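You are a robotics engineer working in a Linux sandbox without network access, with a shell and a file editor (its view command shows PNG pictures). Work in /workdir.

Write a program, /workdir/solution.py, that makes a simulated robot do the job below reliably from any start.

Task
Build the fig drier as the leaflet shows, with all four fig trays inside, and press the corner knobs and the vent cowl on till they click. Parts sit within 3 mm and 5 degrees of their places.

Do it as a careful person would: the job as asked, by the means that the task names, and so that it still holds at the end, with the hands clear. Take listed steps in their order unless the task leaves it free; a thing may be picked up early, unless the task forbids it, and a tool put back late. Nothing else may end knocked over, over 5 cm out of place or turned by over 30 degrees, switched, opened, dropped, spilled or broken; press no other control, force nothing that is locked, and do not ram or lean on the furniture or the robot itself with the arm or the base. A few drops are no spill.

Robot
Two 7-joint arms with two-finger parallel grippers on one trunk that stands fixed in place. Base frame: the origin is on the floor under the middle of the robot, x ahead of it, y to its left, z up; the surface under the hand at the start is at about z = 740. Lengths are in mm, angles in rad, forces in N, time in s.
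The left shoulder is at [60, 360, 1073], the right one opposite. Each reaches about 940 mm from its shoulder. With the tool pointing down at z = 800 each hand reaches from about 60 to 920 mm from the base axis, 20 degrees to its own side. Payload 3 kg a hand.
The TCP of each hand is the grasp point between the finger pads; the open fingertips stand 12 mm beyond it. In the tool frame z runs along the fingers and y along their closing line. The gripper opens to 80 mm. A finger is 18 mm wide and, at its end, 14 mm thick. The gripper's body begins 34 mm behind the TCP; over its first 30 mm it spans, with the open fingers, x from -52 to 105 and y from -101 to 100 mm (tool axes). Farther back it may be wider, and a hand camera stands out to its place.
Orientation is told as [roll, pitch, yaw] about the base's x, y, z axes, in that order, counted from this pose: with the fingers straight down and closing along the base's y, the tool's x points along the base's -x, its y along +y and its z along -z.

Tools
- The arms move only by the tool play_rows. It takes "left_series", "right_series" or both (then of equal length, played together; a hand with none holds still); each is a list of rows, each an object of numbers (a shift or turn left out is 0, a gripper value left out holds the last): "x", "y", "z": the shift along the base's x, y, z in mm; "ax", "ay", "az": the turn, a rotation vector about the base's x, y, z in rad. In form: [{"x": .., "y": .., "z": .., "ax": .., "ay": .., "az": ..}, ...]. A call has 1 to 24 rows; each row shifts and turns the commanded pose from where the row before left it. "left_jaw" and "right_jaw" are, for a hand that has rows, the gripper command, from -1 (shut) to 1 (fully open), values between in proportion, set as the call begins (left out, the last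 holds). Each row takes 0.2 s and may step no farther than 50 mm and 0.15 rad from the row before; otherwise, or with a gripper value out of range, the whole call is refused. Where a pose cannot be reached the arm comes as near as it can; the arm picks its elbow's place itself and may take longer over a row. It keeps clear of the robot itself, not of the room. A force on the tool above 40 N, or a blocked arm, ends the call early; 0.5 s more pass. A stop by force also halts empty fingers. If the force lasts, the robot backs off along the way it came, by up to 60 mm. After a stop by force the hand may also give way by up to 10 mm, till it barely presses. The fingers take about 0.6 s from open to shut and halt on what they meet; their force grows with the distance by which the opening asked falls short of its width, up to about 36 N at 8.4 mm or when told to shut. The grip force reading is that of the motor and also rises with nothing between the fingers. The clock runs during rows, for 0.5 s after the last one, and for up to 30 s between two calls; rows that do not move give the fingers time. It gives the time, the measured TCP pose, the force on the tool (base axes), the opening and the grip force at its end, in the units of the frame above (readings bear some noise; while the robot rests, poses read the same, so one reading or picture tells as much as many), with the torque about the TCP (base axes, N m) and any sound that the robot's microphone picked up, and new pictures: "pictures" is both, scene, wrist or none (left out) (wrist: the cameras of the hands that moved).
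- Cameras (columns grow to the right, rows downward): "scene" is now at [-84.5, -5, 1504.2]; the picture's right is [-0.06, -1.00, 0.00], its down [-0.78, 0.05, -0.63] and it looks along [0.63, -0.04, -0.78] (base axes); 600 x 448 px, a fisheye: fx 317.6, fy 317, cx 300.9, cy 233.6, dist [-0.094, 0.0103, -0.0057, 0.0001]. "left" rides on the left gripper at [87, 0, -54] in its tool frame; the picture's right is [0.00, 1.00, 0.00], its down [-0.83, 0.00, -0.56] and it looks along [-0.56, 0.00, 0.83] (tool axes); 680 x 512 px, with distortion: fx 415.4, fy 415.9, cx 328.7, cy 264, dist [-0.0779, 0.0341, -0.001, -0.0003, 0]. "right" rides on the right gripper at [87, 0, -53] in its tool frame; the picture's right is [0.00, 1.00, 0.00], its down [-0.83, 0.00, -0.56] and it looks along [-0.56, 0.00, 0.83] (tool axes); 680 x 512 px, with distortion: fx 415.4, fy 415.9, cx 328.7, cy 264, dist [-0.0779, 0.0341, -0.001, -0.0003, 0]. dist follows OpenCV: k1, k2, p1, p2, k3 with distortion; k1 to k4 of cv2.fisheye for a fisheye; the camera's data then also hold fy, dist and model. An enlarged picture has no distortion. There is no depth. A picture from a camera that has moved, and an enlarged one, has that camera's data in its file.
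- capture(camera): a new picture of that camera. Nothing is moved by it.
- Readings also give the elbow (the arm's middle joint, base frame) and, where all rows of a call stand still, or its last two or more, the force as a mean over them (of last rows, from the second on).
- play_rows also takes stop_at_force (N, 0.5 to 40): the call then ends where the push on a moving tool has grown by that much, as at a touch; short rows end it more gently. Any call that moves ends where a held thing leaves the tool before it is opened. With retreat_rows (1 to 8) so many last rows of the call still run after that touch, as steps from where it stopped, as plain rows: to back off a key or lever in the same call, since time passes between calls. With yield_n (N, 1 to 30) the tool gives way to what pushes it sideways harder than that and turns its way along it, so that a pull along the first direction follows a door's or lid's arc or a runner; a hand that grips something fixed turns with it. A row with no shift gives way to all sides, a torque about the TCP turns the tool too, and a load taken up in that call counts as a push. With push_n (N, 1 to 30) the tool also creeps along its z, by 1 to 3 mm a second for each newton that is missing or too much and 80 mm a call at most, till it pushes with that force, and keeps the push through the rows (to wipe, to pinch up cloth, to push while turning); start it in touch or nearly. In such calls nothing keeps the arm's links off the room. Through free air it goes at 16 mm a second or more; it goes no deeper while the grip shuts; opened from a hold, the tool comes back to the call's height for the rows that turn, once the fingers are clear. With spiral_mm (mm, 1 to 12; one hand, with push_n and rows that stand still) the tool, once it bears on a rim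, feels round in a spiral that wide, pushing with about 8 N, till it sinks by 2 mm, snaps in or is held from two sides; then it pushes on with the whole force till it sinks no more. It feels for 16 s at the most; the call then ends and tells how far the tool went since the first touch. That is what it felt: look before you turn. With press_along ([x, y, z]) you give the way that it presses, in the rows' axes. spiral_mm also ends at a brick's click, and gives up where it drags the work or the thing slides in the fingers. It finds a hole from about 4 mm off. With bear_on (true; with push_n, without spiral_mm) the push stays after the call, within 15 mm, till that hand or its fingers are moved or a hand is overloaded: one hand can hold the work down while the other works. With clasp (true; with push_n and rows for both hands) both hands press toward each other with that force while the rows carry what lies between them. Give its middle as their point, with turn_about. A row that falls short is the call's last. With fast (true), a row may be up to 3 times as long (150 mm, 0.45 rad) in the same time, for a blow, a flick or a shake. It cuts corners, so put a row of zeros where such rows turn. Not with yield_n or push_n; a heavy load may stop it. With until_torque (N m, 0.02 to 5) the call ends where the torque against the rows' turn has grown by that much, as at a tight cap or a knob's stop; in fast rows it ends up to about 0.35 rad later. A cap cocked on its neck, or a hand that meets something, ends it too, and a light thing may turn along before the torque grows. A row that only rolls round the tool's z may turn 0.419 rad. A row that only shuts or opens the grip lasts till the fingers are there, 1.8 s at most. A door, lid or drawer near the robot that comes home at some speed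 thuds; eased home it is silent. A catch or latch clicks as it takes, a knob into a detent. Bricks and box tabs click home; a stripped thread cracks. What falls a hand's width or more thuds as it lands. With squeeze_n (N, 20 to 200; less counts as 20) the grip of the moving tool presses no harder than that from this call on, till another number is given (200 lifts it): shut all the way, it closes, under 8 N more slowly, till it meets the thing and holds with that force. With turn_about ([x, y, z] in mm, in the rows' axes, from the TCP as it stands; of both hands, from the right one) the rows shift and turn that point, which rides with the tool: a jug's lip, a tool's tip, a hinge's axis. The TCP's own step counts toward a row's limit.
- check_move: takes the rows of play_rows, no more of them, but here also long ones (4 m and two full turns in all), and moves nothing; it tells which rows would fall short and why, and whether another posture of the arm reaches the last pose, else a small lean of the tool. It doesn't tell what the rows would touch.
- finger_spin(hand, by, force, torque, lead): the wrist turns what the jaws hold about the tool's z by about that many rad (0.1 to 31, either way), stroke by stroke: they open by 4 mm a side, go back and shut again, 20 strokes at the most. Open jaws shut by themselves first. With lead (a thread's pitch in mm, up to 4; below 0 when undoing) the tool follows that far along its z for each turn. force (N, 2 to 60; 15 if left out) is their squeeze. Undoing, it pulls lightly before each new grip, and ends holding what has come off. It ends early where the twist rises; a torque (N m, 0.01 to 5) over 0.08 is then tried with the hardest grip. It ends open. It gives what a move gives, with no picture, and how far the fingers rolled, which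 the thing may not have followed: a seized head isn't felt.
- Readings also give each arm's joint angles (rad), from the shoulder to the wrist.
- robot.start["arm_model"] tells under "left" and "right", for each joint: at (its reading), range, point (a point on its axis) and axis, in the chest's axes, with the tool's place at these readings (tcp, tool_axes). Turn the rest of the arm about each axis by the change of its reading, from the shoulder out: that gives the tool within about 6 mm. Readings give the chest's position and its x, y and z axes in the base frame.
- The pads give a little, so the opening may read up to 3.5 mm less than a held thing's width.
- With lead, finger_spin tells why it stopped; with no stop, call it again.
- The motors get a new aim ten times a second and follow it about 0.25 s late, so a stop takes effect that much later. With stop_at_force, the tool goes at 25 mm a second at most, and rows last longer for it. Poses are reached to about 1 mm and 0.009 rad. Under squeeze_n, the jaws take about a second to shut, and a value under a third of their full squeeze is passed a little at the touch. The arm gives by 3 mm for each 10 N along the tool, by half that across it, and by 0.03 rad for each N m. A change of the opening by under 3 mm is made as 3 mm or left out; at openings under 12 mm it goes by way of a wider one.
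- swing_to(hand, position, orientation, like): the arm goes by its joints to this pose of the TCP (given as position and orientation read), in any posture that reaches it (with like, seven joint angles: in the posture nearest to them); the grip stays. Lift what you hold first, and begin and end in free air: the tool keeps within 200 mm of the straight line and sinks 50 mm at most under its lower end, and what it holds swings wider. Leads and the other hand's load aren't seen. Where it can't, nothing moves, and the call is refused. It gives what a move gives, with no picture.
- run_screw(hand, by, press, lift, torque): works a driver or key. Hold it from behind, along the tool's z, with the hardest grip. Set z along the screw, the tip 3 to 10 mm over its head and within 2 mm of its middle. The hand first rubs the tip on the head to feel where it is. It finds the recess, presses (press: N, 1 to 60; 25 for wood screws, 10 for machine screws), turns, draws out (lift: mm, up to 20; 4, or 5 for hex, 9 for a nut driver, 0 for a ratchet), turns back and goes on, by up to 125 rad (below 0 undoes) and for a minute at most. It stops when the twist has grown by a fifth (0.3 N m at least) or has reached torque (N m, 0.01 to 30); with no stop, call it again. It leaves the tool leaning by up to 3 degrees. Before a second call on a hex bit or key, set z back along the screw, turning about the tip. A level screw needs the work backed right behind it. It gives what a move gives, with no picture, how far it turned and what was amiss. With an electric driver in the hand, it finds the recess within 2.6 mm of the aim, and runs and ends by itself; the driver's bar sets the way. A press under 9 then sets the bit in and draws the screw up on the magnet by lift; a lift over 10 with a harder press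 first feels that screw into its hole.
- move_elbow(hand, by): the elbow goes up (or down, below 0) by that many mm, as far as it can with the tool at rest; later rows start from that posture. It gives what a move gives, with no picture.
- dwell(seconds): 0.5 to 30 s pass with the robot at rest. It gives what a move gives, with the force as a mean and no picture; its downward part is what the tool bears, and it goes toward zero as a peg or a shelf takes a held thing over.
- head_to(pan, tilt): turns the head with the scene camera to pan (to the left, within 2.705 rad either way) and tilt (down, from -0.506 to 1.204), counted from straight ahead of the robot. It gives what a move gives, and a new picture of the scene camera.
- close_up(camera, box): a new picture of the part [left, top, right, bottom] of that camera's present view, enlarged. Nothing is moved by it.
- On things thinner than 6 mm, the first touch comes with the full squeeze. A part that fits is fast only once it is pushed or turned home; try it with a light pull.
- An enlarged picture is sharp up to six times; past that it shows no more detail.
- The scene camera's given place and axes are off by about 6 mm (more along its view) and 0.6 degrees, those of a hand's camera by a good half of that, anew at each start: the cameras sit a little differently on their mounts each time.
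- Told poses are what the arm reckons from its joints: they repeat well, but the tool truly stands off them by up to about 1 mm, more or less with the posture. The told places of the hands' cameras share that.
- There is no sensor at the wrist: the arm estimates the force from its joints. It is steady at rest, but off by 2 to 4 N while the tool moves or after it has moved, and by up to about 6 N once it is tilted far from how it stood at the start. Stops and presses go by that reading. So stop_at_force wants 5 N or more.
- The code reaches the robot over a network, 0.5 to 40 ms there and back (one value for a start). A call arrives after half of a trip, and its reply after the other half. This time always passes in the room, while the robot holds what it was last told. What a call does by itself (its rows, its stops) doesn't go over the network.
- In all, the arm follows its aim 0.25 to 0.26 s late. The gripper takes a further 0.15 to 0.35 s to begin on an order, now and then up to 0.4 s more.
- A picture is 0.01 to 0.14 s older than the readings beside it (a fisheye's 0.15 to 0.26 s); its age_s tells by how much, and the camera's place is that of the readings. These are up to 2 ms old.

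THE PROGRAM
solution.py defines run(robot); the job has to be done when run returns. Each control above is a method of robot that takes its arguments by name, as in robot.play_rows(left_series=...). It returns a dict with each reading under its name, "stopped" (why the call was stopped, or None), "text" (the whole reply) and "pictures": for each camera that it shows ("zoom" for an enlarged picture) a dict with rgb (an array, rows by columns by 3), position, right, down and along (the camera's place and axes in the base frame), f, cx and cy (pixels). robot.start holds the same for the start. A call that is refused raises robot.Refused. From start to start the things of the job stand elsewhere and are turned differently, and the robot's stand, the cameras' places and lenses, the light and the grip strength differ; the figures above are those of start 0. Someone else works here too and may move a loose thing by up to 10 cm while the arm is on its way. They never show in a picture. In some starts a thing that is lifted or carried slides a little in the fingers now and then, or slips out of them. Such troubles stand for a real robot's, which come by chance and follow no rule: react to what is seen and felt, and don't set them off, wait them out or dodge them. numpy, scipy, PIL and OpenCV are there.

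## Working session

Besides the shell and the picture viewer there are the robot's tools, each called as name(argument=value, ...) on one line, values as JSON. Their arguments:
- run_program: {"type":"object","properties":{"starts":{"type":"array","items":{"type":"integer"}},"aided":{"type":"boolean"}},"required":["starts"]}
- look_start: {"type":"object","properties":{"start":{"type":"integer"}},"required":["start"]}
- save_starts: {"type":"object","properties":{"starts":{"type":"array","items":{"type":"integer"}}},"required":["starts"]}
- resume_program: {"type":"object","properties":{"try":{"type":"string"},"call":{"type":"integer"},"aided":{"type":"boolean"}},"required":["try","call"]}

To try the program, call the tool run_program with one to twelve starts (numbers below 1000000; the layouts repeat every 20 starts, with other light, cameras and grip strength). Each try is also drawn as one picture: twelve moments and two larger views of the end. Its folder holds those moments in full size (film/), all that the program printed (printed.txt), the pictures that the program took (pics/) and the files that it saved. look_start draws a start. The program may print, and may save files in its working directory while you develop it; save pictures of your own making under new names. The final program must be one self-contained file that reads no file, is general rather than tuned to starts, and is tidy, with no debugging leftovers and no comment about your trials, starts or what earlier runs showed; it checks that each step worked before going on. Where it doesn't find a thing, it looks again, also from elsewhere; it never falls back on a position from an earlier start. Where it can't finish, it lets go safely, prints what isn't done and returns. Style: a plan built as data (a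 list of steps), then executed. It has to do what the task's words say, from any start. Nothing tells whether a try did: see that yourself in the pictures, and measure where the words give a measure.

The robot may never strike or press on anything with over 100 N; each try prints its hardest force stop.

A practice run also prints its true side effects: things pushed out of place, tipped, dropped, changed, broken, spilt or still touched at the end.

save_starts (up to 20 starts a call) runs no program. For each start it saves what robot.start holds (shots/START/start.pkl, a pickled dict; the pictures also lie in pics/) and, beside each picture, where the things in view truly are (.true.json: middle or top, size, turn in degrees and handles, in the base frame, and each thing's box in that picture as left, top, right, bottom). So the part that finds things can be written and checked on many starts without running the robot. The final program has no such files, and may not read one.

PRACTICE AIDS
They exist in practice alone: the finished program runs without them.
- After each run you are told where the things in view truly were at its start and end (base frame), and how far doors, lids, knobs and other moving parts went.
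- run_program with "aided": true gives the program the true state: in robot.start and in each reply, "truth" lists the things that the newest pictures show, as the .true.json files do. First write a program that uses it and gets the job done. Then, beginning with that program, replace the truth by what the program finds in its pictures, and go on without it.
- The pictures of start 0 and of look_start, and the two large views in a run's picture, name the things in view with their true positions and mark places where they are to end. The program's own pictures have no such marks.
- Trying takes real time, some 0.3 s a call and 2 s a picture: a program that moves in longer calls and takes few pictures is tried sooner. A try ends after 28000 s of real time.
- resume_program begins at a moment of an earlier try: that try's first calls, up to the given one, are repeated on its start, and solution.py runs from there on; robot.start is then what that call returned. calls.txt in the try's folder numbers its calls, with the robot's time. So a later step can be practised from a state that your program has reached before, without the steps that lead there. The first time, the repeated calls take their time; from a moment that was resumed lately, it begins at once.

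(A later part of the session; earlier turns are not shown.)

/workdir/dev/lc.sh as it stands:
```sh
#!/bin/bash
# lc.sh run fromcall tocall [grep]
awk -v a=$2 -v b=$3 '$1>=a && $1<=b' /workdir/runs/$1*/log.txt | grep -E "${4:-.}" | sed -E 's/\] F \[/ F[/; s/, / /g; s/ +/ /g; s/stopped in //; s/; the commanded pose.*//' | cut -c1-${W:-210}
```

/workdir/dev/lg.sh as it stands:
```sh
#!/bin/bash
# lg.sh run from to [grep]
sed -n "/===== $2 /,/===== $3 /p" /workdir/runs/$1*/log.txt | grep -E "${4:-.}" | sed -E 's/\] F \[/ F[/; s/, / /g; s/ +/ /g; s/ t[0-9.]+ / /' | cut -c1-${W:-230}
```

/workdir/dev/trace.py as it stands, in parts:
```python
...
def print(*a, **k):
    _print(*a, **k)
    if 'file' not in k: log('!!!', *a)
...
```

```bash
cd /workdir; W=230 dev/lg.sh 028_start9 6 9 | head -60
```

```text
138 ===== 6 draw the base within reach 190s
139 cross<travel r 16 [-36.1 -0.6 217.6] -> [744.4 -60.0 1141.2] [0.005 0.0 0.002 F[0.8 -0.2 0.1] w 37.7 
140 locate drier base [78.3 77.3] [866.8 -41.1 740.4 -0.3 -0.1 -0.2] d [0.2 -0.1 0.2 -0.1 -0.2 -0.0]
141 cross<travel r 15 [ 38. -19.8 -211.7] -> [783.3 -80.4 929.2] [-0.004 0.011 1.562 F[0.1 -0.5 -0.3] w 37.7 
141 grip right side frame 3 tilt 0.01
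142 fit sight<close_on FRAME q=0.85 [782.5 -40.1 759.4 -0.0 -0.1 -0.1] d [-0.3 0.6 1.1 0.3 -0.1 0.1] true [787.0 -39.0] z744.0 yaw180.0 tilt0
143 settle<close_on r 1 [ -1.2 0.4 -17.8] -> [782.4 -80.5 911.9] [-0.001 -0.005 1.571 F[0.8 -1.2 -1.1] w 37.7 
144 feel<close_on r 4 [ 0. -0. -16.] -> [782.4 -80.1 896.3] [-0.001 -0.005 1.573 F[0.2 -0.3 -0.3] w 37.7 
145 set_jaws<close_on r 2 [0. 0. 0.] -> [782.5 -80.1 896.3] [-0.001 -0.005 1.571 F[0.3 -0.5 -0.5] w 15.7 
146 feel<draw_base r 10 [ 0. 50. 0.] -> [782.7 -31.8 897.9] [0.0 -0.005 1.564 F[-0.2 -5.2 2.6] w 15.8 
147 set_jaws<let_go r 2 [0. 0. 0.] -> [782.6 -31.6 897.9] [-0.002 -0.005 1.564 F[1.0 -1.2 -1.4] w 37.7 
148 draw_base<site_base r 4 [ 0. 0. 35.] -> [782.1 -29.7 931.0] [-0.002 -0.005 1.572 F[1.3 -0.8 -1.1] w 37.7 
150 adj draw_base FRAME n1 q 0.88 0.82 0.86 0.84 [1.2 -2.8 0.0 0.1 0.1 -0.6] [1.0 -3.0 -3.4 -0.3 -0.0 -0.0] at [783.9 5.9 758.7 -0.0 -0.0 -0.4] rel [-84.2 -0.0 18.3 0.2 -0.0 0.4] true [789.0 6.0] z744.0 yaw179.0 tilt0
151 cross<withdraw r 13 [ -75. -217.5 281.8] -> [707.3 -248.5 1212.9] [-0.001 -0.447 1.003 F[2.0 0.0 -1.9] w 37.7 
152 cross<travel l 11 [ 26.5 -178. -72.3] -> [732.3 32.1 1140.0] [0.0 -0.005 0.0 F[1.2 -0.1 -0.8] w 27.5 
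153 locate drier base [86.1 86.7] [867.3 4.4 740.1 -0.3 0.1 -1.0] d [-0.9 -0.3 -0.3 -0.1 0.1 -0.2]
154 set_jaws<draw_base l 2 [0. 0. 0.] -> [731.7 32.3 1140.9] [0.002 0.0 0.0 F[0.6 0.1 -0.1] w 37.4 
155 cross<travel l 15 [ 52.3 -5.4 -211.7] -> [784.5 26.7 929.5] [-0.003 -0.005 -1.588 F[-0.3 -0.3 -0.1] w 37.4 
155 grip left side frame 0 tilt 0.01
156 fit sight<close_on FRAME q=0.88 [783.4 6.5 759.4 -0.1 0.2 -0.6] d [0.1 0.5 1.2 0.2 0.1 0.4] true [789.0 6.0] z744.0 yaw179.0 tilt0
157 settle<close_on l 1 [ -0.5 0.1 -18.1] -> [784.6 26.9 911.1] [-0.002 -0.005 -1.579 F[-0.2 0.5 0.4] w 37.4 
158 feel<close_on l 4 [ -0. -0. -16.] -> [784.3 26.6 894.8] [-0.002 -0.003 -1.579 F[0.2 0.1 0.9] w 37.4 
159 set_jaws<close_on l 2 [0. 0. 0.] -> [784.2 26.5 894.8] [-0.004 -0.003 -1.579 F[0.3 -0.2 0.7] w 15.7 
160 feel<draw_base l 24 [-119.4 6. 0. ] -> [664.7 30.6 895.5] [0.005 -0.004 -1.576 F[4.0 0.6 -0.9] w 16.4 
161 feel<draw_base l 16 [-79.6 4. 0. ] -> [584.8 34.4 895.6] [0.009 -0.005 -1.576 F[5.0 -0.4 0.7] w 16.4 
162 set_jaws<let_go l 2 [0. 0. 0.] -> [584.4 34.7 895.5] [0.0 -0.005 -1.585 F[0.5 -0.1 -0.2] w 38.4 
163 draw_base<site_base l 4 [ 0. 0. 35.] -> [584.2 34.1 930.2] [0.0 -0.005 -1.585 F[1.2 -0.3 -1.2] w 38.4 
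165 adj draw_base FRAME n3 q 0.51 0.31 0.48 0.28 [-2.0 1.1 0.2 0.1 -0.1 0.9] [-1.5 -5.7 16.9 -5.0 6.6 0.9] at [584.3 8.1 776.6 -5.3 6.1 0.5] rel [-81.3 -5.9 36.2 -5.1 6.1 0.6] true [608.0 14.0] z744.0 yaw180.0 tilt1
165 !!! draw the base within reach: the side frame is not seen at the drier
166 set_jaws<views_around l 2 [0. 0. 0.] -> [584.3 34.6 929.9] [0.0 -0.005 -1.585 F[0.8 -0.2 -0.9] w 79.4 
167 cross<withdraw r 8 [-200.6 9.6 -0.4] -> [506.4 -238.6 1212.3] [0.0 -0.452 0.996 F[1.9 -0.8 -2.1] w 37.7 
168 cross<travel l 12 [128.1 22.5 132. ] -> [711.8 56.6 1062.1] [-0.003 -0.194 -2.795 F[0.5 -1.1 -0.1] w 79.4 
170 cross<travel l 9 [-78.8 78.7 -0.2] -> [633.0 135.7 1062.0] [0.002 -0.201 -1.902 F[1.7 -1.6 -0.7] w 79.4 
172 cross<travel l 9 [-115.9 -17.6 -0.1] -> [516.6 117.9 1063.1] [-0.002 -0.208 -0.951 F[0.8 -1.0 -0.5] w 79.4 
174 cross<travel l 9 [ -52.9 -104. -1.2] -> [463.8 13.0 1060.7] [0.003 -0.19 0.003 F[0.3 0.7 0.4] w 79.4 
176 set_jaws<views_around r 2 [0. 0. 0.] -> [506.8 -238.6 1212.4] [0.002 -0.452 0.996 F[1.6 -2.0 -3.1] w 79.6 
177 cross<withdraw l 10 [ 42.4 251.9 150.4] -> [505.9 266.0 1211.4] [-0.003 -0.455 -1.002 F[-0.3 -1.4 -0.9] w 79.4 
178 cross<travel r 8 [ 11.1 147.8 -149.2] -> [517.7 -91.0 1062.8] [0.002 -0.199 0.949 F[1.4 -1.2 -1.2] w 79.6 
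180 cross<travel r 9 [116.4 -16.1 0.4] -> [633.9 -107.4 1063.9] [-0.002 -0.199 1.904 F[0.9 -1.1 -0.2] w 79.6 
182 cross<travel r 9 [79. 79.3 -0.7] -> [712.6 -27.7 1063.3] [0.002 -0.201 2.803 F[0.0 0.3 -2.5] w 79.6 
183 views recover 7 from call 165 [591.8 14.0 790.2]
184 travel<views_around r 1 [-2.7 0.4 36.7] -> [709.9 -26.7 1099.7] [0.002 -0.199 2.801 F[1.1 0.0 -0.3] w 79.6 
186 cross<travel r 9 [-78.8 -79.6 0.3] -> [631.4 -107.1 1100.0] [-0.004 -0.206 1.895 F[0.1 -0.4 -0.7] w 79.6 
188 cross<travel r 9 [-116.5 17.1 0. ] -> [514.4 -89.9 1100.1] [0.0 -0.192 0.952 F[1.4 -0.1 -1.2] w 79.6 
190 cross<withdraw r 7 [ -7.7 -149. 112.4] -> [507.2 -239.7 1212.1] [0.002 -0.452 0.995 F[1.6 -0.9 -1.9] w 79.6 
191 cross<travel l 10 [ -45.2 -251.3 -112.7] -> [461.2 14.1 1097.9] [0.0 -0.197 0.005 F[0.2 0.5 0.6] w 79.4 
193 cross<travel l 9 [ 53. 104.8 0.8] -> [514.4 119.4 1099.1] [0.005 -0.201 -0.955 F[-0.3 -0.3 0.0] w 79.4 
195 cross<travel l 9 [115.6 16.7 -0.4] -> [630.0 136.0 1098.6] [-0.005 -0.206 -1.899 F[0.1 -0.1 0.3] w 79.4 
197 cross<travel l 9 [ 79.4 -78.1 0.1] -> [709.4 57.8 1097.8] [0.0 -0.199 -2.798 F[-0.7 0.5 -0.3] w 79.4 
198 views inspect 7 from call 183 [588.8 14.8 827.0]
198 !!! inspect side frame True q [62.6 44.8 43.9 43.1] mid [607.5 13.5 831.5] tilt 0 true [606.0 14.0] z744.0 yaw180.0 tilt0 25s
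199 cross<withdraw r 14 [-177.2 -380.3 -162.1] -> [329.6 -620.2 1050.1] [0.0 0.0 0.005 F[0.1 0.2 -0.6] w 79.6 
200 cross<withdraw l 23 [-379.4 562.2 -47.8] -> [328.7 620.5 1049.8] [-0.002 0.003 0.0 F[0.0 0.3 -0.8] w 79.4 
201 set_jaws<pick r 2 [0. 0. 0.] -> [329.8 -620.1 1050.2] [-0.002 0.0 0.007 F[1.9 0.6 -0.6] w 37.8 
202 cross<withdraw l 14 [ 177.5 -355.6 161.3] -> [506.3 265.1 1211.7] [0.002 -0.452 -1.004 F[1.2 0.4 0.3] w 79.4 
203 cross<travel r 21 [ 271. 613.6 -120.6] -> [601.5 -6.1 929.8] [0.002 -0.005 1.571 F[0.3 -0.3 -0.7] w 37.8 
203 grip right side frame 1 tilt 0.00
204 fit sight<close_on FRAME q=0.82 [601.2 14.1 759.1 0.0 -0.1 0.3] d [0.1 0.5 0.6 -0.0 0.0 0.2] true [606.0 14.0] z744.0 yaw180.0 tilt0
205 settle<close_on r 1 [ -0.4 0.2 -18.7] -> [601.3 -5.8 910.7] [-0.005 0.005 1.571 F[1.1 0.5 -1.3] w 37.8 
206 feel<close_on r 4 [ 0. 0. -16.] -> [601.7 -5.9 895.0] [-0.005 0.005 1.571 F[0.2 -1.9 0.5] w 37.8 
```

```bash
cd /workdir && W=230 dev/lg.sh 028_start14 6 7 | head -50;  W=230 dev/lg.sh 028_start10 6 7 | head -50
```

```text
72 ===== 6 draw the base within reach 108s
73 cross<withdraw r 14 [ -75.7 -235.1 291.6] -> [616.3 -209.0 1211.8] [-0.003 -0.447 1.003 F[0.5 2.9 -1.8] w 37.8 
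74 cross<travel l 10 [ 83.6 -251.9 -72.9] -> [698.6 43.3 1139.0] [-0.003 0.002 -0.002 F[-0.5 0.0 0.9] w 80.0 
75 locate drier base [81.8 83.1] [777.9 43.9 739.4 -0.4 -0.1 -0.4] d [0.1 0.1 -0.2 -0.3 -0.1 0.5]
76 set_jaws<draw_base l 2 [0. 0. 0.] -> [698.5 43.5 1139.0] [-0.003 0.002 -0.004 F[-0.7 -0.5 0.7] w 38.1 
77 cross<travel l 15 [ -4.7 42.4 -211.1] -> [693.3 85.1 927.5] [0.004 -0.004 -1.576 F[0.1 -0.2 0.4] w 38.1 
77 grip left side frame 2 tilt 0.01
78 fit sight<close_on FRAME q=0.80 [693.4 45.4 758.9 -0.1 0.2 -0.4] d [-0.4 0.8 1.7 0.4 0.3 0.0] true [699.0 45.0] z744.0 yaw180.0 tilt0
79 settle<close_on l 1 [ 0.9 0.5 -16.7] -> [694.4 84.9 911.2] [-0.005 -0.004 -1.576 F[0.1 -0.8 0.1] w 38.1 
80 settle<close_on l 1 [0. 1. 0.] -> [694.4 86.0 911.3] [-0.005 -0.004 -1.576 F[-0.1 -0.5 -0.6] w 38.1 
81 feel<close_on l 4 [ -0.1 -0. -16. ] -> [694.6 87.0 895.6] [-0.005 -0.004 -1.576 F[0.5 -0.4 -0.1] w 38.1 
82 set_jaws<close_on l 2 [0. 0. 0.] -> [694.5 86.8 895.3] [-0.005 -0.004 -1.576 F[0.5 -0.3 -0.1] w 15.7 
83 feel<draw_base l 22 [-102.1 -40. 0. ] -> [593.9 47.1 896.6] [0.007 -0.006 -1.569 F[3.5 0.9 2.5] w 16.7 
84 set_jaws<let_go l 2 [0. 0. 0.] -> [593.5 47.1 895.3] [-0.002 -0.005 -1.577 F[0.5 0.2 0.7] w 37.8 
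85 draw_base<site_base l 4 [ 0. 0. 35.] -> [593.8 47.2 930.7] [-0.002 -0.005 -1.577 F[0.0 -0.4 0.2] w 37.7 
88 locate drier base [29.9 61.0] [693.9 6.7 746.1 -0.8 -0.6 0.4] d [17.0 2.5 6.7 -0.4 -0.5 0.8]
88 adj draw_base FRAME n4 q 0.27 0.40 0.67 0.28 [1.3 4.3 -3.0 0.3 0.4 0.2] [-0.4 -3.9 2.4 -0.9 1.1 -1.1] at [594.5 2.4 763.3 -1.2 0.7 -1.0] rel [-100.6 -7.7 20.4 -0.8 0.8 -1.6] true [618.0 8.0] z744.0 yaw-179.0 tilt0
88 !!! draw the base within reach: the side frame is not seen at the drier
89 set_jaws<views_around l 2 [0. 0. 0.] -> [593.7 47.2 930.5] [-0.002 -0.005 -1.577 F[-0.2 -0.4 0.2] w 79.9 
90 cross<withdraw r 5 [-85. -34.9 6.7] -> [531.3 -243.5 1218.8] [0.002 -0.452 0.995 F[1.2 2.1 -1.4] w 37.8 
91 cross<travel l 12 [127.4 3.4 131.3] -> [721.4 51.1 1061.7] [-0.002 -0.197 -2.801 F[0.4 -1.0 0.9] w 79.9 
93 cross<travel l 9 [-80.1 77. 0.1] -> [641.6 127.7 1061.2] [-0.002 -0.199 -1.894 F[-0.2 -0.7 0.4] w 79.9 
95 cross<travel l 9 [-116. -17.5 0.6] -> [525.1 110.2 1062.6] [0.003 -0.203 -0.953 F[0.1 -0.5 1.3] w 79.9 
97 cross<travel l 9 [ -52.1 -104.5 -0.8] -> [473.4 5.6 1062.1] [-0.004 -0.199 0.002 F[0.8 1.0 0.1] w 79.9 
99 set_jaws<views_around r 2 [0. 0. 0.] -> [531.5 -243.4 1218.6] [0.003 -0.452 0.995 F[-0.3 0.6 0.0] w 80.0 
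100 cross<withdraw l 10 [ 56.6 253.8 155.3] -> [530.5 259.7 1217.7] [-0.001 -0.452 -1.0 F[-0.2 -1.1 -0.2] w 79.9 
101 cross<travel r 8 [ -4.7 145.1 -155.5] -> [527.0 -97.8 1063.5] [-0.002 -0.199 0.948 F[0.7 -0.5 -0.4] w 80.0 
103 cross<travel r 9 [116.2 -16.8 -0.4] -> [643.4 -115.0 1062.0] [0.004 -0.201 1.901 F[1.2 0.8 0.5] w 80.0 
105 cross<travel r 9 [78.9 79.4 1.1] -> [721.9 -35.1 1063.9] [-0.003 -0.201 2.798 F[0.5 1.4 0.3] w 80.0 
106 views recover 7 from call 88 [600.9 6.7 790.0]
107 travel<views_around r 2 [-8. -6.2 43. ] -> [714.7 -41.4 1107.2] [-0.005 -0.199 2.805 F[1.8 2.5 -0.5] w 80.0 
109 cross<travel r 9 [-72.7 -75.5 -0.3] -> [641.2 -117.8 1106.3] [0.003 -0.197 1.899 F[2.5 3.2 -0.3] w 80.0 
111 cross<travel r 9 [-115.6 17.3 0.6] -> [526.0 -99.7 1107.8] [0.002 -0.201 0.946 F[0.7 2.2 -0.7] w 80.0 
113 cross<withdraw r 7 [ 5.3 -144.2 110.7] -> [531.2 -244.6 1218.1] [-0.004 -0.452 1.005 F[0.9 2.0 -0.9] w 80.0 
114 cross<travel l 10 [ -58.7 -256.3 -112.1] -> [471.6 3.3 1105.3] [0.004 -0.201 -0.005 F[-0.2 -1.1 -0.3] w 79.9 
116 cross<travel l 9 [ 52.8 104.6 0.3] -> [524.8 107.9 1105.1] [-0.003 -0.199 -0.948 F[-0.1 -1.0 -0.2] w 79.9 
118 cross<travel l 9 [115.3 18. 0.5] -> [640.6 125.7 1105.8] [-0.004 -0.201 -1.899 F[0.6 0.1 -0.4] w 79.9 
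120 cross<travel l 9 [ 77.2 -76.4 -0.2] -> [717.2 49.3 1106.1] [0.005 -0.197 -2.803 F[-0.3 -1.1 0.2] w 79.9 
121 views inspect 7 from call 106 [599.7 4.5 833.8]
121 !!! inspect side frame True q [57.0 56.6 44.4 38.7] mid [619.7 9.1 831.0] tilt 0 true [619.0 8.0] z744.0 yaw-179.0 tilt0 26s
122 cross<withdraw r 15 [-201.2 -375.4 -168.1] -> [329.1 -620.1 1050.0] [0.003 0.0 -0.002 F[0.6 2.4 -0.5] w 80.0 
123 cross<withdraw l 23 [-387.2 570.7 -56.1] -> [330.3 620.9 1049.2] [0.004 -0.002 0.002 F[-0.3 -1.0 -1.0] w 79.9 
124 set_jaws<pick l 2 [0. 0. 0.] -> [330.2 620.4 1049.2] [0.0 0.0 0.0 F[-0.3 -0.6 -0.7] w 38.0 
125 cross<withdraw r 15 [202.2 376.2 168.5] -> [532.3 -244.3 1219.8] [-0.007 -0.449 1.004 F[-0.4 1.3 -1.4] w 80.0 
126 cross<travel l 21 [ 283.1 -591.7 -120.1] -> [612.6 27.5 929.2] [-0.007 0.005 -1.555 F[0.5 -1.1 1.0] w 38.0 
126 grip left side frame 0 tilt 0.00
127 fit sight<close_on FRAME q=0.87 [612.8 8.2 758.5 -0.1 0.2 0.9] d [-0.2 -0.9 0.4 -0.3 -0.0 0.0] true [619.0 8.0] z744.0 yaw-179.0 tilt0
128 settle<close_on l 1 [ 0.4 1.1 -18.7] -> [613.2 29.9 910.7] [0.002 -0.004 -1.553 F[0.3 -0.4 0.4] w 38.0 
129 settle<close_on l 1 [ 0. -1. 0.] -> [613.7 28.7 910.6] [0.002 -0.004 -1.553 F[0.3 -0.3 0.3] w 38.0 
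130 settle<close_on l 1 [-1. 0. 0.] -> [612.5 28.7 910.4] [0.002 -0.004 -1.553 F[-0.1 -0.5 0.6] w 38.0 
69 ===== 6 draw the base within reach 107s
70 cross<withdraw r 14 [ -75.8 -237.9 287.4] -> [629.2 -141.8 1211.8] [-0.002 -0.45 0.991 F[0.0 -0.2 1.7] w 37.8 
71 cross<travel l 10 [ 84.2 -250.5 -74. ] -> [713.0 109.2 1140.3] [-0.002 0.0 0.005 F[-2.0 -0.3 0.4] w 80.0 
72 locate drier base [83.5 84.8] [790.9 108.9 740.8 -0.2 0.0 -4.4] d [-0.5 -0.2 0.9 -0.1 -0.1 0.2]
73 set_jaws<draw_base l 2 [0. 0. 0.] -> [712.9 109.2 1140.5] [-0.003 0.0 0.003 F[-1.9 -0.4 0.4] w 38.0 
74 cross<travel l 15 [ -2.5 46.7 -210.8] -> [710.3 156.0 929.7] [0.001 -0.002 -1.646 F[-0.5 1.5 1.2] w 38.0 
74 grip left side frame 2 tilt 0.00
75 fit sight<close_on FRAME q=0.77 [707.4 115.7 759.9 -0.1 0.2 -4.3] d [0.2 0.3 1.1 0.1 0.2 0.1] true [714.0 116.0] z744.0 yaw176.0 tilt0
76 settle<close_on l 1 [ 0.7 -0.2 -17.8] -> [711.4 155.7 911.8] [0.001 -0.002 -1.646 F[-1.5 -0.6 1.0] w 38.0 
77 feel<close_on l 5 [ -0.1 -0. -16. ] -> [711.4 155.5 896.2] [0.001 -0.002 -1.646 F[0.2 1.3 -0.2] w 38.0 
78 set_jaws<close_on l 2 [0. 0. 0.] -> [711.4 155.5 896.2] [0.001 -0.002 -1.644 F[0.0 1.2 0.0] w 15.8 
79 feel<draw_base l 24 [-112. -37.5 0. ] -> [599.1 117.6 897.0] [0.007 -0.002 -1.641 F[2.8 2.7 2.8] w 16.6 
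80 feel<draw_base l 8 [-37.3 -12.5 0. ] -> [561.7 105.0 896.5] [0.009 -0.002 -1.641 F[3.1 1.4 3.2] w 16.6 
81 set_jaws<let_go l 2 [0. 0. 0.] -> [560.3 104.9 895.5] [-0.003 -0.004 -1.646 F[0.0 1.9 -1.5] w 37.6 
82 draw_base<site_base l 4 [ 0. 0. 35.] -> [561.2 104.1 930.7] [-0.003 -0.002 -1.646 F[-0.7 -0.5 -1.6] w 37.6 
85 locate drier base [17.5 88.7] [661.7 62.7 739.7 0.2 0.3 -3.5] d [21.5 6.0 -1.1 0.4 0.3 0.9]
85 adj draw_base FRAME n4 q 0.93 0.33 0.98 0.64 [-1.4 -0.3 1.7 -0.2 -0.1 -0.2] [16.4 10.0 -8.7 -2.0 0.8 0.6] at [577.3 73.5 752.0 -2.2 0.3 -3.4] rel [-83.7 5.6 10.2 -2.2 -0.0 0.2] true [585.0 66.0] z744.0 yaw177.0 tilt2
86 cross<withdraw l 13 [-61.7 209.2 282.8] -> [498.0 313.7 1214.2] [0.002 -0.449 -1.0 F[-1.5 1.3 0.2] w 37.6 
87 cross<travel r 13 [ -52. 201.7 -288.1] -> [578.0 60.4 923.5] [0.005 0.04 1.511 F[0.7 -0.3 1.4] w 37.8 
87 grip right side frame 1 tilt 0.04
88 fit sight<close_on FRAME q=0.32 [574.1 71.0 757.3 -1.0 1.7 -3.7] d [-3.0 -2.9 5.1 1.1 1.4 -0.2] true [583.0 67.0] z744.0 yaw177.0 tilt0
89 close_on<close_on r 3 [ 0.3 1.8 45. ] -> [578.0 61.6 969.1] [0.005 0.038 1.511 F[-0.5 0.0 -0.1] w 37.8 
89 !!! draw the base within reach: the side frame is not where it was
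90 travel<pick r 2 [ -0.8 -1.7 -45.4] -> [577.4 60.6 924.1] [0.005 0.04 1.511 F[1.0 -0.5 0.7] w 37.8 
90 grip right side frame 1 tilt 0.04
91 fit sight<close_on FRAME q=0.37 [574.8 70.8 756.8 -0.9 1.4 -3.8] d [-2.3 -3.0 4.7 1.2 1.1 -0.3] true [583.0 67.0] z744.0 yaw177.0 tilt0
92 close_on<close_on r 3 [ 0.3 1.8 45. ] -> [577.8 62.0 969.1] [0.005 0.038 1.511 F[0.3 -0.1 -0.2] w 37.8 
92 !!! draw the base within reach: the side frame is not where it was
93 set_jaws<views_around l 2 [0. 0. 0.] -> [498.3 313.5 1213.9] [0.001 -0.448 -1.0 F[0.1 -0.3 0.1] w 80.0 
94 cross<withdraw r 12 [ -78.2 -251.1 245. ] -> [499.6 -188.9 1213.7] [0.0 -0.452 1.004 F[0.7 1.3 0.8] w 37.8 
95 cross<travel l 21 [ 206.2 -280.2 -150.6] -> [705.9 34.1 1063.8] [-0.001 -0.204 2.801 F[0.2 -0.6 -1.3] w 80.0 
97 set_jaws<views_around r 2 [0. 0. 0.] -> [499.4 -188.4 1213.8] [0.0 -0.45 1.005 F[1.1 1.1 1.1] w 80.0 
98 cross<withdraw l 21 [-206.4 279.2 149.7] -> [498.3 313.8 1213.8] [0.002 -0.45 -1.0 F[-0.1 0.5 -0.3] w 80.0 
99 cross<travel r 9 [ 126.3 143.3 -149.7] -> [625.6 -45.3 1063.9] [-0.002 -0.204 1.899 F[0.1 -1.0 1.9] w 80.0 
101 cross<travel r 9 [-115.6 17.1 0.2] -> [510.4 -28.4 1064.3] [0.003 -0.199 0.951 F[1.2 0.5 1.3] w 80.0 
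103 cross<withdraw r 8 [ -10.8 -160.7 149.8] -> [499.5 -189.4 1213.4] [-0.004 -0.449 1.0 F[0.9 1.4 2.2] w 80.0 
104 cross<travel l 10 [ -41.6 -238.2 -150.5] -> [456.9 74.6 1063.5] [-0.002 -0.197 0.0 F[0.1 0.3 -1.1] w 80.0 
106 cross<travel l 9 [ 53. 104.9 -0.2] -> [509.8 180.3 1063.4] [0.0 -0.204 -0.951 F[-1.5 0.3 -1.0] w 80.0 
108 cross<travel l 9 [115.5 16.3 -0.1] -> [625.9 196.2 1063.4] [0.0 -0.199 -1.902 F[-0.3 0.7 -2.2] w 80.0 
110 cross<travel l 9 [ 78.5 -77.4 -0.1] -> [704.4 118.4 1063.3] [0.002 -0.199 -2.799 F[0.2 0.4 0.9] w 80.0 
111 views recover 7 from call 92 [584.3 75.8 791.0]
112 travel<views_around l 2 [ -9. -11.5 47.5] -> [695.4 106.9 1111.1] [0.002 -0.197 -2.798 F[0.7 0.2 -1.2] w 80.0 
114 cross<travel l 9 [-79.1 77.8 -0.3] -> [616.4 184.7 1111.2] [-0.003 -0.206 -1.902 F[0.2 2.1 0.5] w 80.0 
116 cross<travel l 9 [-115.5 -17.1 -0.4] -> [500.4 168.3 1110.6] [0.0 -0.199 -0.946 F[-0.2 -0.5 -0.8] w 80.0 
118 cross<travel l 9 [ -52.7 -104.6 0.2] -> [447.9 63.4 1110.3] [0.002 -0.199 0.0 F[0.1 0.1 0.7] w 80.0 
120 cross<withdraw l 10 [ 51.6 249.9 103.2] -> [499.6 313.7 1213.3] [-0.006 -0.443 -1.002 F[0.4 -0.2 0.2] w 80.0 
121 cross<travel r 7 [ 1.5 149.3 -101.8] -> [500.7 -39.1 1112.3] [0.002 -0.202 0.948 F[1.1 0.5 1.8] w 80.0 
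123 cross<travel r 9 [116. -17.9 -0.7] -> [617.2 -58.1 1111.0] [0.0 -0.201 1.904 F[-1.0 -0.5 0.6] w 80.0 
125 cross<withdraw r 9 [-117.6 -131. 103.1] -> [499.1 -188.9 1213.9] [0.001 -0.445 0.996 F[1.3 0.8 1.9] w 80.0 
126 cross<travel l 21 [ 188.6 -288.3 -102.5] -> [688.0 24.3 1111.1] [0.004 -0.202 2.801 F[0.6 1.4 -0.5] w 80.0 
```

```bash
cd /workdir && cat > solution.py <<'EOF'
import numpy as np
def show(robot,tag):
    r=robot.capture(camera='right')
    print(tag,r.get('left_position'),r.get('left_width'),[(t['name'],t['centre'],t['tilt'],t['foot_top_z']) for t in r['truth'] if t['name']=='drier base' or t['name']=='side frame' and t['centre'][1]>-90])
def run(robot):
    show(robot,'pulled')
    r=robot.dwell(seconds=1); print(r['left_wrist_force'],r['left_moment'])
    for i in range(4):
        r=robot.play_rows(left_series=[{'ay':0.02}]*2+[{'x':0}]*3); print(r['left_wrist_force'],r['left_moment'],r['left_width'])
        show(robot,'lean')
    r=robot.play_rows(left_series=[{'x':-4}]*8+[{'x':0}]*3,stop_at_force=15); print(r['left_wrist_force'],r['left_moment'],r['left_width'])
    show(robot,'more')
    for i in range(4):
        r=robot.play_rows(left_series=[{'ay':-0.02}]*2+[{'x':0}]*3); print(r['left_wrist_force'],r['left_moment'],r['left_width'])
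        show(robot,'unlean')
EOF
```

```text
(no output)
```

resume_program(try="028_start14", call=83, aided=true)

```text
start 14: the program ran to its end; ended at 147 s after 20 calls; force stops 0; side effects: drier side l is still touched; picture: runs/029_start14/film.png
truly, at the start (base frame, mm): drier base middle [777.0, 44.0, 749.0], turned 179.0 degrees; side frame middle [835.0, -136.0, 835.0], turned 90.0 degrees; side frame middle [835.0, -284.0, 835.0], turned -90.0 degrees; fly screen middle [835.0, -180.0, 815.0], turned 0.0 degrees; fly screen middle [835.0, -230.0, 815.0], turned 0.0 degrees; fig tray middle [590.0, 239.0, 749.0], turned 86.0 degrees; fig tray middle [623.0, 463.0, 749.0], turned 151.0 degrees; fig tray middle [819.0, 270.0, 749.0], turned -108.0 degrees; fig tray middle [828.0, 492.0, 749.0], turned -7.0 degrees; drier roof middle [642.0, -221.0, 752.0], turned -92.0 degrees; corner knob middle [763.0, -375.0, 750.0], turned 179.0 degrees; corner knob middle [643.0, -398.0, 750.0], turned -42.0 degrees; corner knob middle [713.0, -402.0, 750.0], turned 68.0 degrees; corner knob middle [559.0, -449.0, 750.0], turned 137.0 degrees; vent cowl middle [844.0, -387.0, 758.0], turned 98.0 degrees
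truly, at the end (base frame, mm): drier base middle [648.0, 6.0, 749.0], turned -180.0 degrees; side frame middle [569.0, 5.0, 831.0], turned -180.0 degrees; side frame middle [835.0, -284.0, 835.0], turned -90.0 degrees; fly screen middle [835.0, -180.0, 815.0], turned 0.0 degrees; fly screen middle [835.0, -230.0, 815.0], turned 0.0 degrees; fig tray middle [590.0, 239.0, 749.0], turned 86.0 degrees; fig tray middle [623.0, 463.0, 749.0], turned 151.0 degrees; fig tray middle [819.0, 270.0, 749.0], turned -108.0 degrees; fig tray middle [828.0, 492.0, 749.0], turned -7.0 degrees; drier roof middle [642.0, -221.0, 752.0], turned -92.0 degrees; vent cowl middle [844.0, -387.0, 758.0], turned 98.0 degrees
pulled None None [('drier base', [697.0, 10.0, 749.0], 0, [740.0, 758.0]), ('side frame', [609.0, 7.0, 834.0], 7, [744.0, 923.0])]
[3.8, 1.1, 2.1] [0.07, -0.37, 0.19]
[2.8, 1.3, 2.0] [0.03, -0.53, 0.21] 16.8
lean None None [('drier base', [693.0, 9.0, 749.0], 0, [740.0, 758.0]), ('side frame', [608.0, 7.0, 833.0], 6, [744.0, 922.0])]
[1.6, 0.6, 0.6] [0.11, -0.43, 0.15] 16.8
lean None None [('drier base', [686.0, 8.0, 749.0], 0, [740.0, 758.0]), ('side frame', [604.0, 6.0, 832.0], 3, [744.0, 920.0])]
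[2.1, 0.5, 0.9] [0.04, -0.5, 0.07] 16.8
lean None None [('drier base', [681.0, 7.0, 749.0], 0, [740.0, 758.0]), ('side frame', [602.0, 6.0, 832.0], 1, [744.0, 919.0])]
[1.9, 0.4, 0.3] [0.02, -0.53, 0.13] 16.8
lean None None [('drier base', [676.0, 7.0, 749.0], 0, [740.0, 758.0]), ('side frame', [600.0, 6.0, 831.0], 1, [744.0, 919.0])]
[1.2, -0.2, 0.3] [0.19, -0.37, -0.07] 17.2
more None None [('drier base', [648.0, 6.0, 749.0], 0, [740.0, 758.0]), ('side frame', [569.0, 6.0, 831.0], 1, [744.0, 918.0])]
[2.3, -1.2, 0.3] [0.15, -0.38, 0.12] 16.8
unlean None None [('drier base', [648.0, 6.0, 749.0], 0, [740.0, 758.0]), ('side frame', [569.0, 6.0, 831.0], 1, [744.0, 918.0])]
[1.8, -1.0, -0.3] [0.19, -0.28, 0.11] 16.3
unlean None None [('drier base', [648.0, 6.0, 749.0], 0, [740.0, 758.0]), ('side frame', [569.0, 6.0, 831.0], 0, [744.0, 918.0])]
[1.3, -0.6, -0.9] [0.15, -0.35, 0.1] 16.0
unlean None None [('drier base', [648.0, 6.0, 749.0], 0, [740.0, 758.0]), ('side frame', [569.0, 5.0, 831.0], 1, [744.0, 918.0])]
[0.0, -0.8, 0.5] [0.24, -0.27, 0.05] 15.7
unlean None None [('drier base', [648.0, 6.0, 749.0], 0, [740.0, 758.0]), ('side frame', [569.0, 5.0, 831.0], 1, [744.0, 918.0])]
```

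```bash
cd /workdir && W=230 dev/lc.sh 028_start9 206 300 'adj|fit|!!!|STOP|grip|locate|feel|engage' | head -50
```

```text
206 feel<close_on r t346.5 4 [ 0. 0. -16.] -> [601.7 -5.9 895.0] [-0.005 0.005 1.571 F[0.2 -1.9 0.5] w 37.8 
208 pick<fetch r t348.9 3 [ 0. 0. 30.] -> [601.2 -6.4 924.8] [-0.005 0.005 1.571 F[0.8 0.0 -1.0] w 0.0 STOP row 3 (right hand): the held thing left the tool
209 !!! draw the base within reach: the side frame slipped out of the fingers
240 !!! inspect side frame True q [67.2 67.2 47.2 47.0] mid [607.7 12.9 831.5] tilt 0 true [607.0 13.0] z744.0 yaw180.0 tilt0 27s
245 grip right side frame 1 tilt 0.00
246 fit sight<close_on FRAME q=0.83 [601.3 13.7 758.9 0.1 -0.0 0.1] d [0.1 0.7 0.3 0.1 -0.0 0.3] true [607.0 13.0] z744.0 yaw180.0 tilt0
248 feel<close_on r t423.5 4 [ 0. 0. -16.] -> [601.2 -6.6 894.4] [-0.005 0.002 1.574 F[0.6 0.5 0.0] w 37.7 
253 adj line_up FRAME n1 q 0.57 0.92 0.41 0.86 [-2.4 1.5 0.7 0.0 -0.0 1.2] [0.4 -1.3 0.4 0.4 0.3 0.3] at [585.0 13.4 787.6 -0.8 0.4 -0.9] rel [-80.2 -0.7 46.7 -0.5 0.4 -1.2] true [591.0 14.0] z772.0 yaw179.0 tilt1
254 settle<engage r t427.4 1 [ -4.4 -0.6 -11.8] -> [579.6 -5.9 912.0] [-0.009 -0.005 1.574 F[-0.3 0.4 -1.0] w 15.8 
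255 engage<stand_in r t429.4 6 [-0. -0. -9.] -> [580.4 -5.7 908.5] [-0.005 -0.005 1.573 F[0.7 -1.2 -0.9] w 15.8 STOP touch row 6 
257 adj engage FRAME n1 q 0.64 0.93 0.45 0.78 [-1.0 -0.0 -0.3 0.0 -0.0 0.0] [-0.2 0.2 -0.4 -0.0 0.0 0.1] at [581.0 14.5 772.5 -0.0 0.1 0.5] rel [-83.1 0.5 31.9 0.2 0.1 0.2] true [587.0 14.0] z758.0 yaw-180.0 tilt0
258 engage<stand_in r t430.5 2 [ 0. 0. 15.] -> [580.0 -5.7 922.4] [-0.005 -0.003 1.573 F[0.3 -0.9 -2.7] w 15.8 
261 adj line_up FRAME n1 q 0.64 0.90 0.45 0.78 [-0.9 -0.2 0.0 -0.1 0.1 -0.1] [-0.2 0.0 0.3 -0.1 -0.1 0.0] at [580.0 14.6 788.4 -0.0 0.0 0.5] rel [-83.3 0.7 47.7 0.3 -0.0 0.3] true [586.0 14.0] z774.0 yaw-180.0 tilt0
262 settle<engage r t432.1 1 [ -0.7 -0.2 -12.6] -> [578.6 -6.1 912.3] [-0.005 0.005 1.562 F[0.2 0.3 0.0] w 15.8 
263 settle<engage r t432.8 1 [ 0. 1. -1.] -> [578.6 -4.3 910.6] [-0.005 0.005 1.564 F[0.7 -0.3 -1.3] w 15.8 
264 settle<engage r t433.5 1 [ 0. -1. 1.] -> [578.4 -5.3 911.6] [-0.005 0.005 1.564 F[0.9 -0.1 -2.1] w 15.8 
265 engage<stand_in r t435.5 7 [-0. -0. -9.] -> [579.0 -6.6 908.3] [-0.003 -0.004 1.565 F[0.6 0.7 -0.3] w 15.8 STOP touch row 7 
267 adj engage FRAME n1 q 0.64 0.86 0.48 0.82 [0.5 0.2 0.0 0.0 -0.1 0.1] [0.2 0.2 0.0 -0.0 -0.0 0.1] at [579.5 13.7 772.6 0.0 0.1 0.1] rel [-84.2 -0.1 32.0 0.3 0.1 -0.1] true [585.0 13.0] z758.0 yaw180.0 tilt0
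268 engage<stand_in r t436.5 2 [ 0. 0. 15.] -> [577.9 -5.5 922.9] [-0.004 0.003 1.564 F[0.8 -1.3 -1.6] w 15.8 
271 adj line_up FRAME n1 q 0.59 0.85 0.42 0.82 [-0.3 0.1 -0.0 -0.1 0.0 -0.0] [-0.1 -0.4 -0.2 0.0 0.0 -0.1] at [580.2 14.0 787.5 -0.4 0.1 -0.0] rel [-83.1 -0.1 46.9 -0.1 0.1 -0.3] true [586.0 14.0] z772.0 yaw180.0 tilt0
272 settle<engage r t438.3 1 [ -0.1 -0.1 -11.9] -> [578.7 -6.0 911.5] [-0.011 0.003 1.571 F[-0.6 -1.3 -1.4] w 15.8 
273 settle<engage r t439.0 1 [0. 1. 0.] -> [578.9 -5.0 912.0] [-0.009 0.003 1.571 F[-0.1 -0.7 -1.9] w 15.8 
274 engage<stand_in r t440.9 6 [ 0. -0.1 -9. ] -> [579.6 -4.5 908.3] [-0.009 -0.002 1.571 F[0.4 -1.3 -0.3] w 15.8 STOP touch row 6 
276 adj engage FRAME n1 q 0.61 0.90 0.44 0.83 [0.5 0.1 0.1 0.1 0.0 -0.0] [-0.0 0.1 0.1 -0.1 -0.1 -0.0] at [581.3 15.5 772.5 -0.0 -0.3 0.4] rel [-82.5 1.5 31.8 0.2 -0.3 0.1] true [586.0 15.0] z758.0 yaw180.0 tilt0
277 engage<stand_in r t441.9 2 [ 0. 0. 15.] -> [578.7 -4.8 922.6] [-0.01 0.0 1.571 F[-0.2 0.0 -3.7] w 15.8 
280 adj line_up FRAME n1 q 0.58 0.90 0.47 0.80 [-0.9 -0.0 0.0 0.0 0.0 -0.0] [0.2 0.0 -0.1 0.0 -0.0 0.0] at [580.2 13.9 787.9 -0.1 0.2 0.4] rel [-82.8 -0.2 47.1 0.1 0.2 0.2] true [586.0 13.0] z773.0 yaw180.0 tilt0
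281 settle<engage r t443.5 1 [ -2.4 0.3 -12.1] -> [576.8 -5.7 912.4] [-0.002 0.0 1.562 F[0.7 -0.6 -0.1] w 15.8 
282 settle<engage r t444.2 1 [ 0. 0. -1.] -> [576.7 -5.3 910.8] [0.0 0.0 1.562 F[0.9 -0.1 -0.3] w 15.8 
283 settle<engage r t444.9 1 [ 1. -1. 1.] -> [577.9 -6.6 911.5] [0.0 0.0 1.562 F[0.1 0.4 -2.2] w 15.8 
284 settle<engage r t445.6 1 [0. 1. 0.] -> [578.0 -5.4 912.4] [0.0 0.0 1.562 F[0.9 0.6 -1.7] w 15.8 
285 settle<engage r t446.3 1 [ 0. 0. -1.] -> [577.9 -5.2 910.4] [0.0 0.0 1.562 F[1.2 -0.4 -1.9] w 15.8 
286 engage<stand_in r t448.0 6 [-0. -0. -9.] -> [578.2 -5.8 908.3] [-0.002 0.0 1.562 F[1.0 -1.1 0.9] w 15.8 STOP touch row 6 
288 adj engage FRAME n1 q 0.63 0.84 0.48 0.79 [-0.0 -0.0 0.2 -0.0 -0.1 0.0] [-0.1 -0.0 0.3 0.0 -0.1 0.0] at [579.0 14.4 772.8 -0.0 0.1 -0.1] rel [-83.9 0.4 32.0 0.2 0.2 -0.3] true [585.0 14.0] z758.0 yaw179.0 tilt0
289 engage<stand_in r t449.0 2 [ 0. 0. 15.] -> [577.8 -5.5 922.9] [0.0 0.002 1.562 F[0.3 -0.1 -2.1] w 15.8 
292 adj line_up FRAME n1 q 0.58 0.90 0.42 0.80 [1.0 -0.0 -0.1 -0.0 -0.0 0.0] [-0.2 0.1 -0.1 -0.1 -0.0 -0.0] at [579.5 14.7 788.2 -0.1 -0.4 0.4] rel [-84.4 0.6 47.4 0.2 -0.3 0.1] true [585.0 14.0] z773.0 yaw180.0 tilt0
293 settle<engage r t450.6 1 [ 1.1 0.5 -12.4] -> [579.0 -4.8 910.7] [-0.009 0.011 1.571 F[0.0 -0.4 -1.7] w 15.8 
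294 settle<engage r t451.3 1 [-1. 1. 1.] -> [578.3 -3.7 912.0] [-0.009 0.011 1.571 F[-0.3 -0.3 -3.0] w 15.8 
295 engage<stand_in r t453.3 7 [ 0. -0. -9.] -> [578.6 -3.7 908.2] [-0.005 0.002 1.573 F[0.5 0.2 -0.4] w 15.8 STOP touch row 7 
297 adj engage FRAME n1 q 0.60 0.88 0.47 0.79 [-1.0 0.3 -0.1 0.0 0.0 -0.0] [0.3 -0.2 0.0 -0.1 -0.1 0.1] at [580.0 16.8 772.7 0.0 -0.2 0.6] rel [-83.0 2.5 32.0 0.3 -0.2 0.4] true [585.0 16.0] z758.0 yaw-180.0 tilt0
298 engage<stand_in r t454.4 2 [ 0. 0. 15.] -> [577.8 -4.0 922.8] [-0.005 0.012 1.564 F[0.0 -0.3 -2.4] w 15.8 
```

```bash
cd /workdir && W=230 dev/lg.sh 028_start9 2 3 'fit|!!!' | head -30; grep -h ' adj ' runs/028_start{2,14,12}/log.txt runs/022_start11/log.txt | grep ' rel ' | awk '{k=$4; a=($7+$9)/2; n[k]++; s[k]+=a; if(!(k in m)||a<m[k])m[k]=a} END{for(k in n)print k,n[k],s[k]/n[k],m[k]}'
```

```text
23 fit candidates<visit TRAY q=0.72 [584.8 145.5 744.3 -0.0 -0.0 83.5] d [0.1 -1.7 4.3 -0.0 0.0 -1.3] true [586.0 148.0] z740.0 yaw83.0 tilt0
25 fit calibrate_hand<calibrate TRAY q=0.56 [584.2 145.8 745.0 0.1 0.0 83.5] d [0.2 0.6 0.7 0.1 -0.0 -0.0] true [586.0 148.0] z740.0 yaw83.0 tilt0
25 fit calibrate_hand<calibrate TRAY q=0.63 [583.9 145.8 745.3 0.2 0.2 83.5] d [-0.0 0.3 0.3 0.2 0.0 -0.0] true [586.0 148.0] z740.0 yaw83.0 tilt0
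27 fit calibrate_hand<calibrate TRAY q=0.60 [588.0 144.4 744.3 0.0 -0.0 83.5] d [-0.7 -3.3 -0.0 0.0 -0.0 -0.0] true [586.0 148.0] z740.0 yaw83.0 tilt0
27 fit calibrate_hand<calibrate TRAY q=0.66 [587.9 144.5 744.2 0.1 -0.1 83.5] d [0.0 0.1 -0.1 -0.0 -0.1 -0.0] true [586.0 148.0] z740.0 yaw83.0 tilt0
29 fit calibrate_hand<calibrate TRAY q=0.61 [586.5 145.1 746.0 0.0 0.0 83.5] d [-0.2 -1.8 1.8 0.0 0.0 -0.1] true [586.0 148.0] z740.0 yaw83.0 tilt0
29 fit calibrate_hand<calibrate TRAY q=0.64 [586.5 145.1 746.2 0.0 0.2 83.4] d [0.0 0.0 0.2 0.1 0.1 -0.0] true [586.0 148.0] z740.0 yaw83.0 tilt0
31 fit calibrate_hand<calibrate TRAY q=0.63 [584.2 150.5 745.3 -0.1 0.1 83.2] d [4.9 1.2 1.0 -0.0 0.1 -0.3] true [586.0 148.0] z740.0 yaw83.0 tilt0
31 fit calibrate_hand<calibrate TRAY q=0.65 [584.2 150.3 745.0 -0.2 0.2 83.2] d [-0.1 -0.0 -0.2 -0.0 0.2 0.0] true [586.0 148.0] z740.0 yaw83.0 tilt0
33 fit calibrate_hand<calibrate TRAY q=0.56 [585.8 150.2 745.5 -0.0 0.0 83.5] d [4.8 -0.5 1.3 -0.0 0.0 -0.0] true [586.0 148.0] z740.0 yaw83.0 tilt0
33 fit calibrate_hand<calibrate TRAY q=0.62 [586.1 150.3 746.0 -1.1 -0.5 83.6] d [0.1 -0.2 0.5 -1.0 0.3 0.1] true [586.0 148.0] z740.0 yaw83.0 tilt0
35 fit calibrate_hand<calibrate TRAY q=0.58 [589.2 150.3 745.0 -0.1 -0.0 83.5] d [5.3 -3.9 0.8 -0.1 0.0 -0.0] true [586.0 148.0] z740.0 yaw83.0 tilt0
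35 fit calibrate_hand<calibrate TRAY q=0.63 [589.4 150.3 745.2 -0.4 -0.0 83.5] d [0.0 -0.2 0.2 -0.2 0.2 0.0] true [586.0 148.0] z740.0 yaw83.0 tilt0
35 !!! calibrate the left hand's camera: the views of the fig tray do not agree
37 fit candidates<visit TRAY q=0.74 [584.8 145.5 744.5 0.0 -0.0 83.6] d [4.8 0.8 4.5 -0.0 -0.0 -0.3] true [586.0 148.0] z740.0 yaw83.0 tilt0
39 fit calibrate_hand<calibrate TRAY q=0.55 [584.3 145.4 745.7 0.0 0.0 83.5] d [-0.1 0.4 1.3 0.0 -0.0 -0.1] true [586.0 148.0] z740.0 yaw83.0 tilt0
39 fit calibrate_hand<calibrate TRAY q=0.61 [584.1 145.4 746.0 0.2 0.2 83.5] d [-0.0 0.2 0.3 0.2 0.0 -0.0] true [586.0 148.0] z740.0 yaw83.0 tilt0
41 fit calibrate_hand<calibrate TRAY q=0.61 [588.1 144.5 745.0 0.0 -0.0 83.4] d [-0.6 -3.4 0.5 0.0 -0.0 -0.1] true [586.0 148.0] z740.0 yaw83.0 tilt0
41 fit calibrate_hand<calibrate TRAY q=0.65 [588.1 144.6 744.9 0.0 -0.1 83.4] d [0.0 0.0 -0.1 -0.1 -0.1 -0.0] true [586.0 148.0] z740.0 yaw83.0 tilt0
43 fit calibrate_hand<calibrate TRAY q=0.60 [586.2 145.4 745.9 0.0 0.0 83.6] d [0.1 -1.4 1.4 0.0 0.0 -0.0] true [586.0 148.0] z740.0 yaw83.0 tilt0
43 fit calibrate_hand<calibrate TRAY q=0.63 [586.2 145.4 746.0 0.1 0.0 83.5] d [0.0 0.0 0.1 0.0 -0.0 -0.0] true [586.0 148.0] z740.0 yaw83.0 tilt0
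45 fit calibrate_hand<calibrate TRAY q=0.63 [584.4 150.4 745.2 -0.1 0.1 83.5] d [4.8 1.0 0.7 0.0 0.1 -0.0] true [586.0 148.0] z740.0 yaw83.0 tilt0
45 fit calibrate_hand<calibrate TRAY q=0.66 [584.4 150.3 744.9 -0.3 0.2 83.5] d [-0.1 0.0 -0.2 -0.1 0.2 0.0] true [586.0 148.0] z740.0 yaw83.0 tilt0
47 fit calibrate_hand<calibrate TRAY q=0.56 [586.0 150.1 745.6 -0.0 0.0 83.5] d [4.8 -0.7 1.1 -0.0 0.0 -0.1] true [586.0 148.0] z740.0 yaw83.0 tilt0
47 fit calibrate_hand<calibrate TRAY q=0.61 [586.3 150.3 746.1 -1.1 -0.5 83.6] d [0.1 -0.2 0.5 -1.0 0.3 0.1] true [586.0 148.0] z740.0 yaw83.0 tilt0
49 fit calibrate_hand<calibrate TRAY q=0.57 [589.0 150.4 745.1 -0.1 -0.0 83.5] d [5.3 -3.6 0.6 -0.1 0.0 -0.0] true [586.0 148.0] z740.0 yaw83.0 tilt0
49 fit calibrate_hand<calibrate TRAY q=0.63 [589.2 150.3 745.3 -0.4 -0.1 83.5] d [-0.0 -0.2 0.2 -0.2 0.1 0.0] true [586.0 148.0] z740.0 yaw83.0 tilt0
49 !!! calibrate the left hand's camera: the views of the fig tray do not agree
51 fit candidates<visit TRAY q=0.74 [584.8 145.3 744.3 -0.0 -0.0 83.5] d [1.9 -0.7 4.3 -0.0 -0.0 -0.3] true [586.0 148.0] z740.0 yaw83.0 tilt0
53 fit calibrate_hand<calibrate TRAY q=0.57 [584.3 145.4 745.3 0.1 0.0 83.5] d [0.0 0.5 1.0 0.1 -0.0 0.0] true [586.0 148.0] z740.0 yaw83.0 tilt0
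ROOF 12 0.619167 0.575
FRAME 35 0.806 0.47
KNOB 28 0.751786 0.66
COWL 6 0.720833 0.665
TRAY 48 0.624271 0.33
SCREEN 25 0.7502 0.66
```

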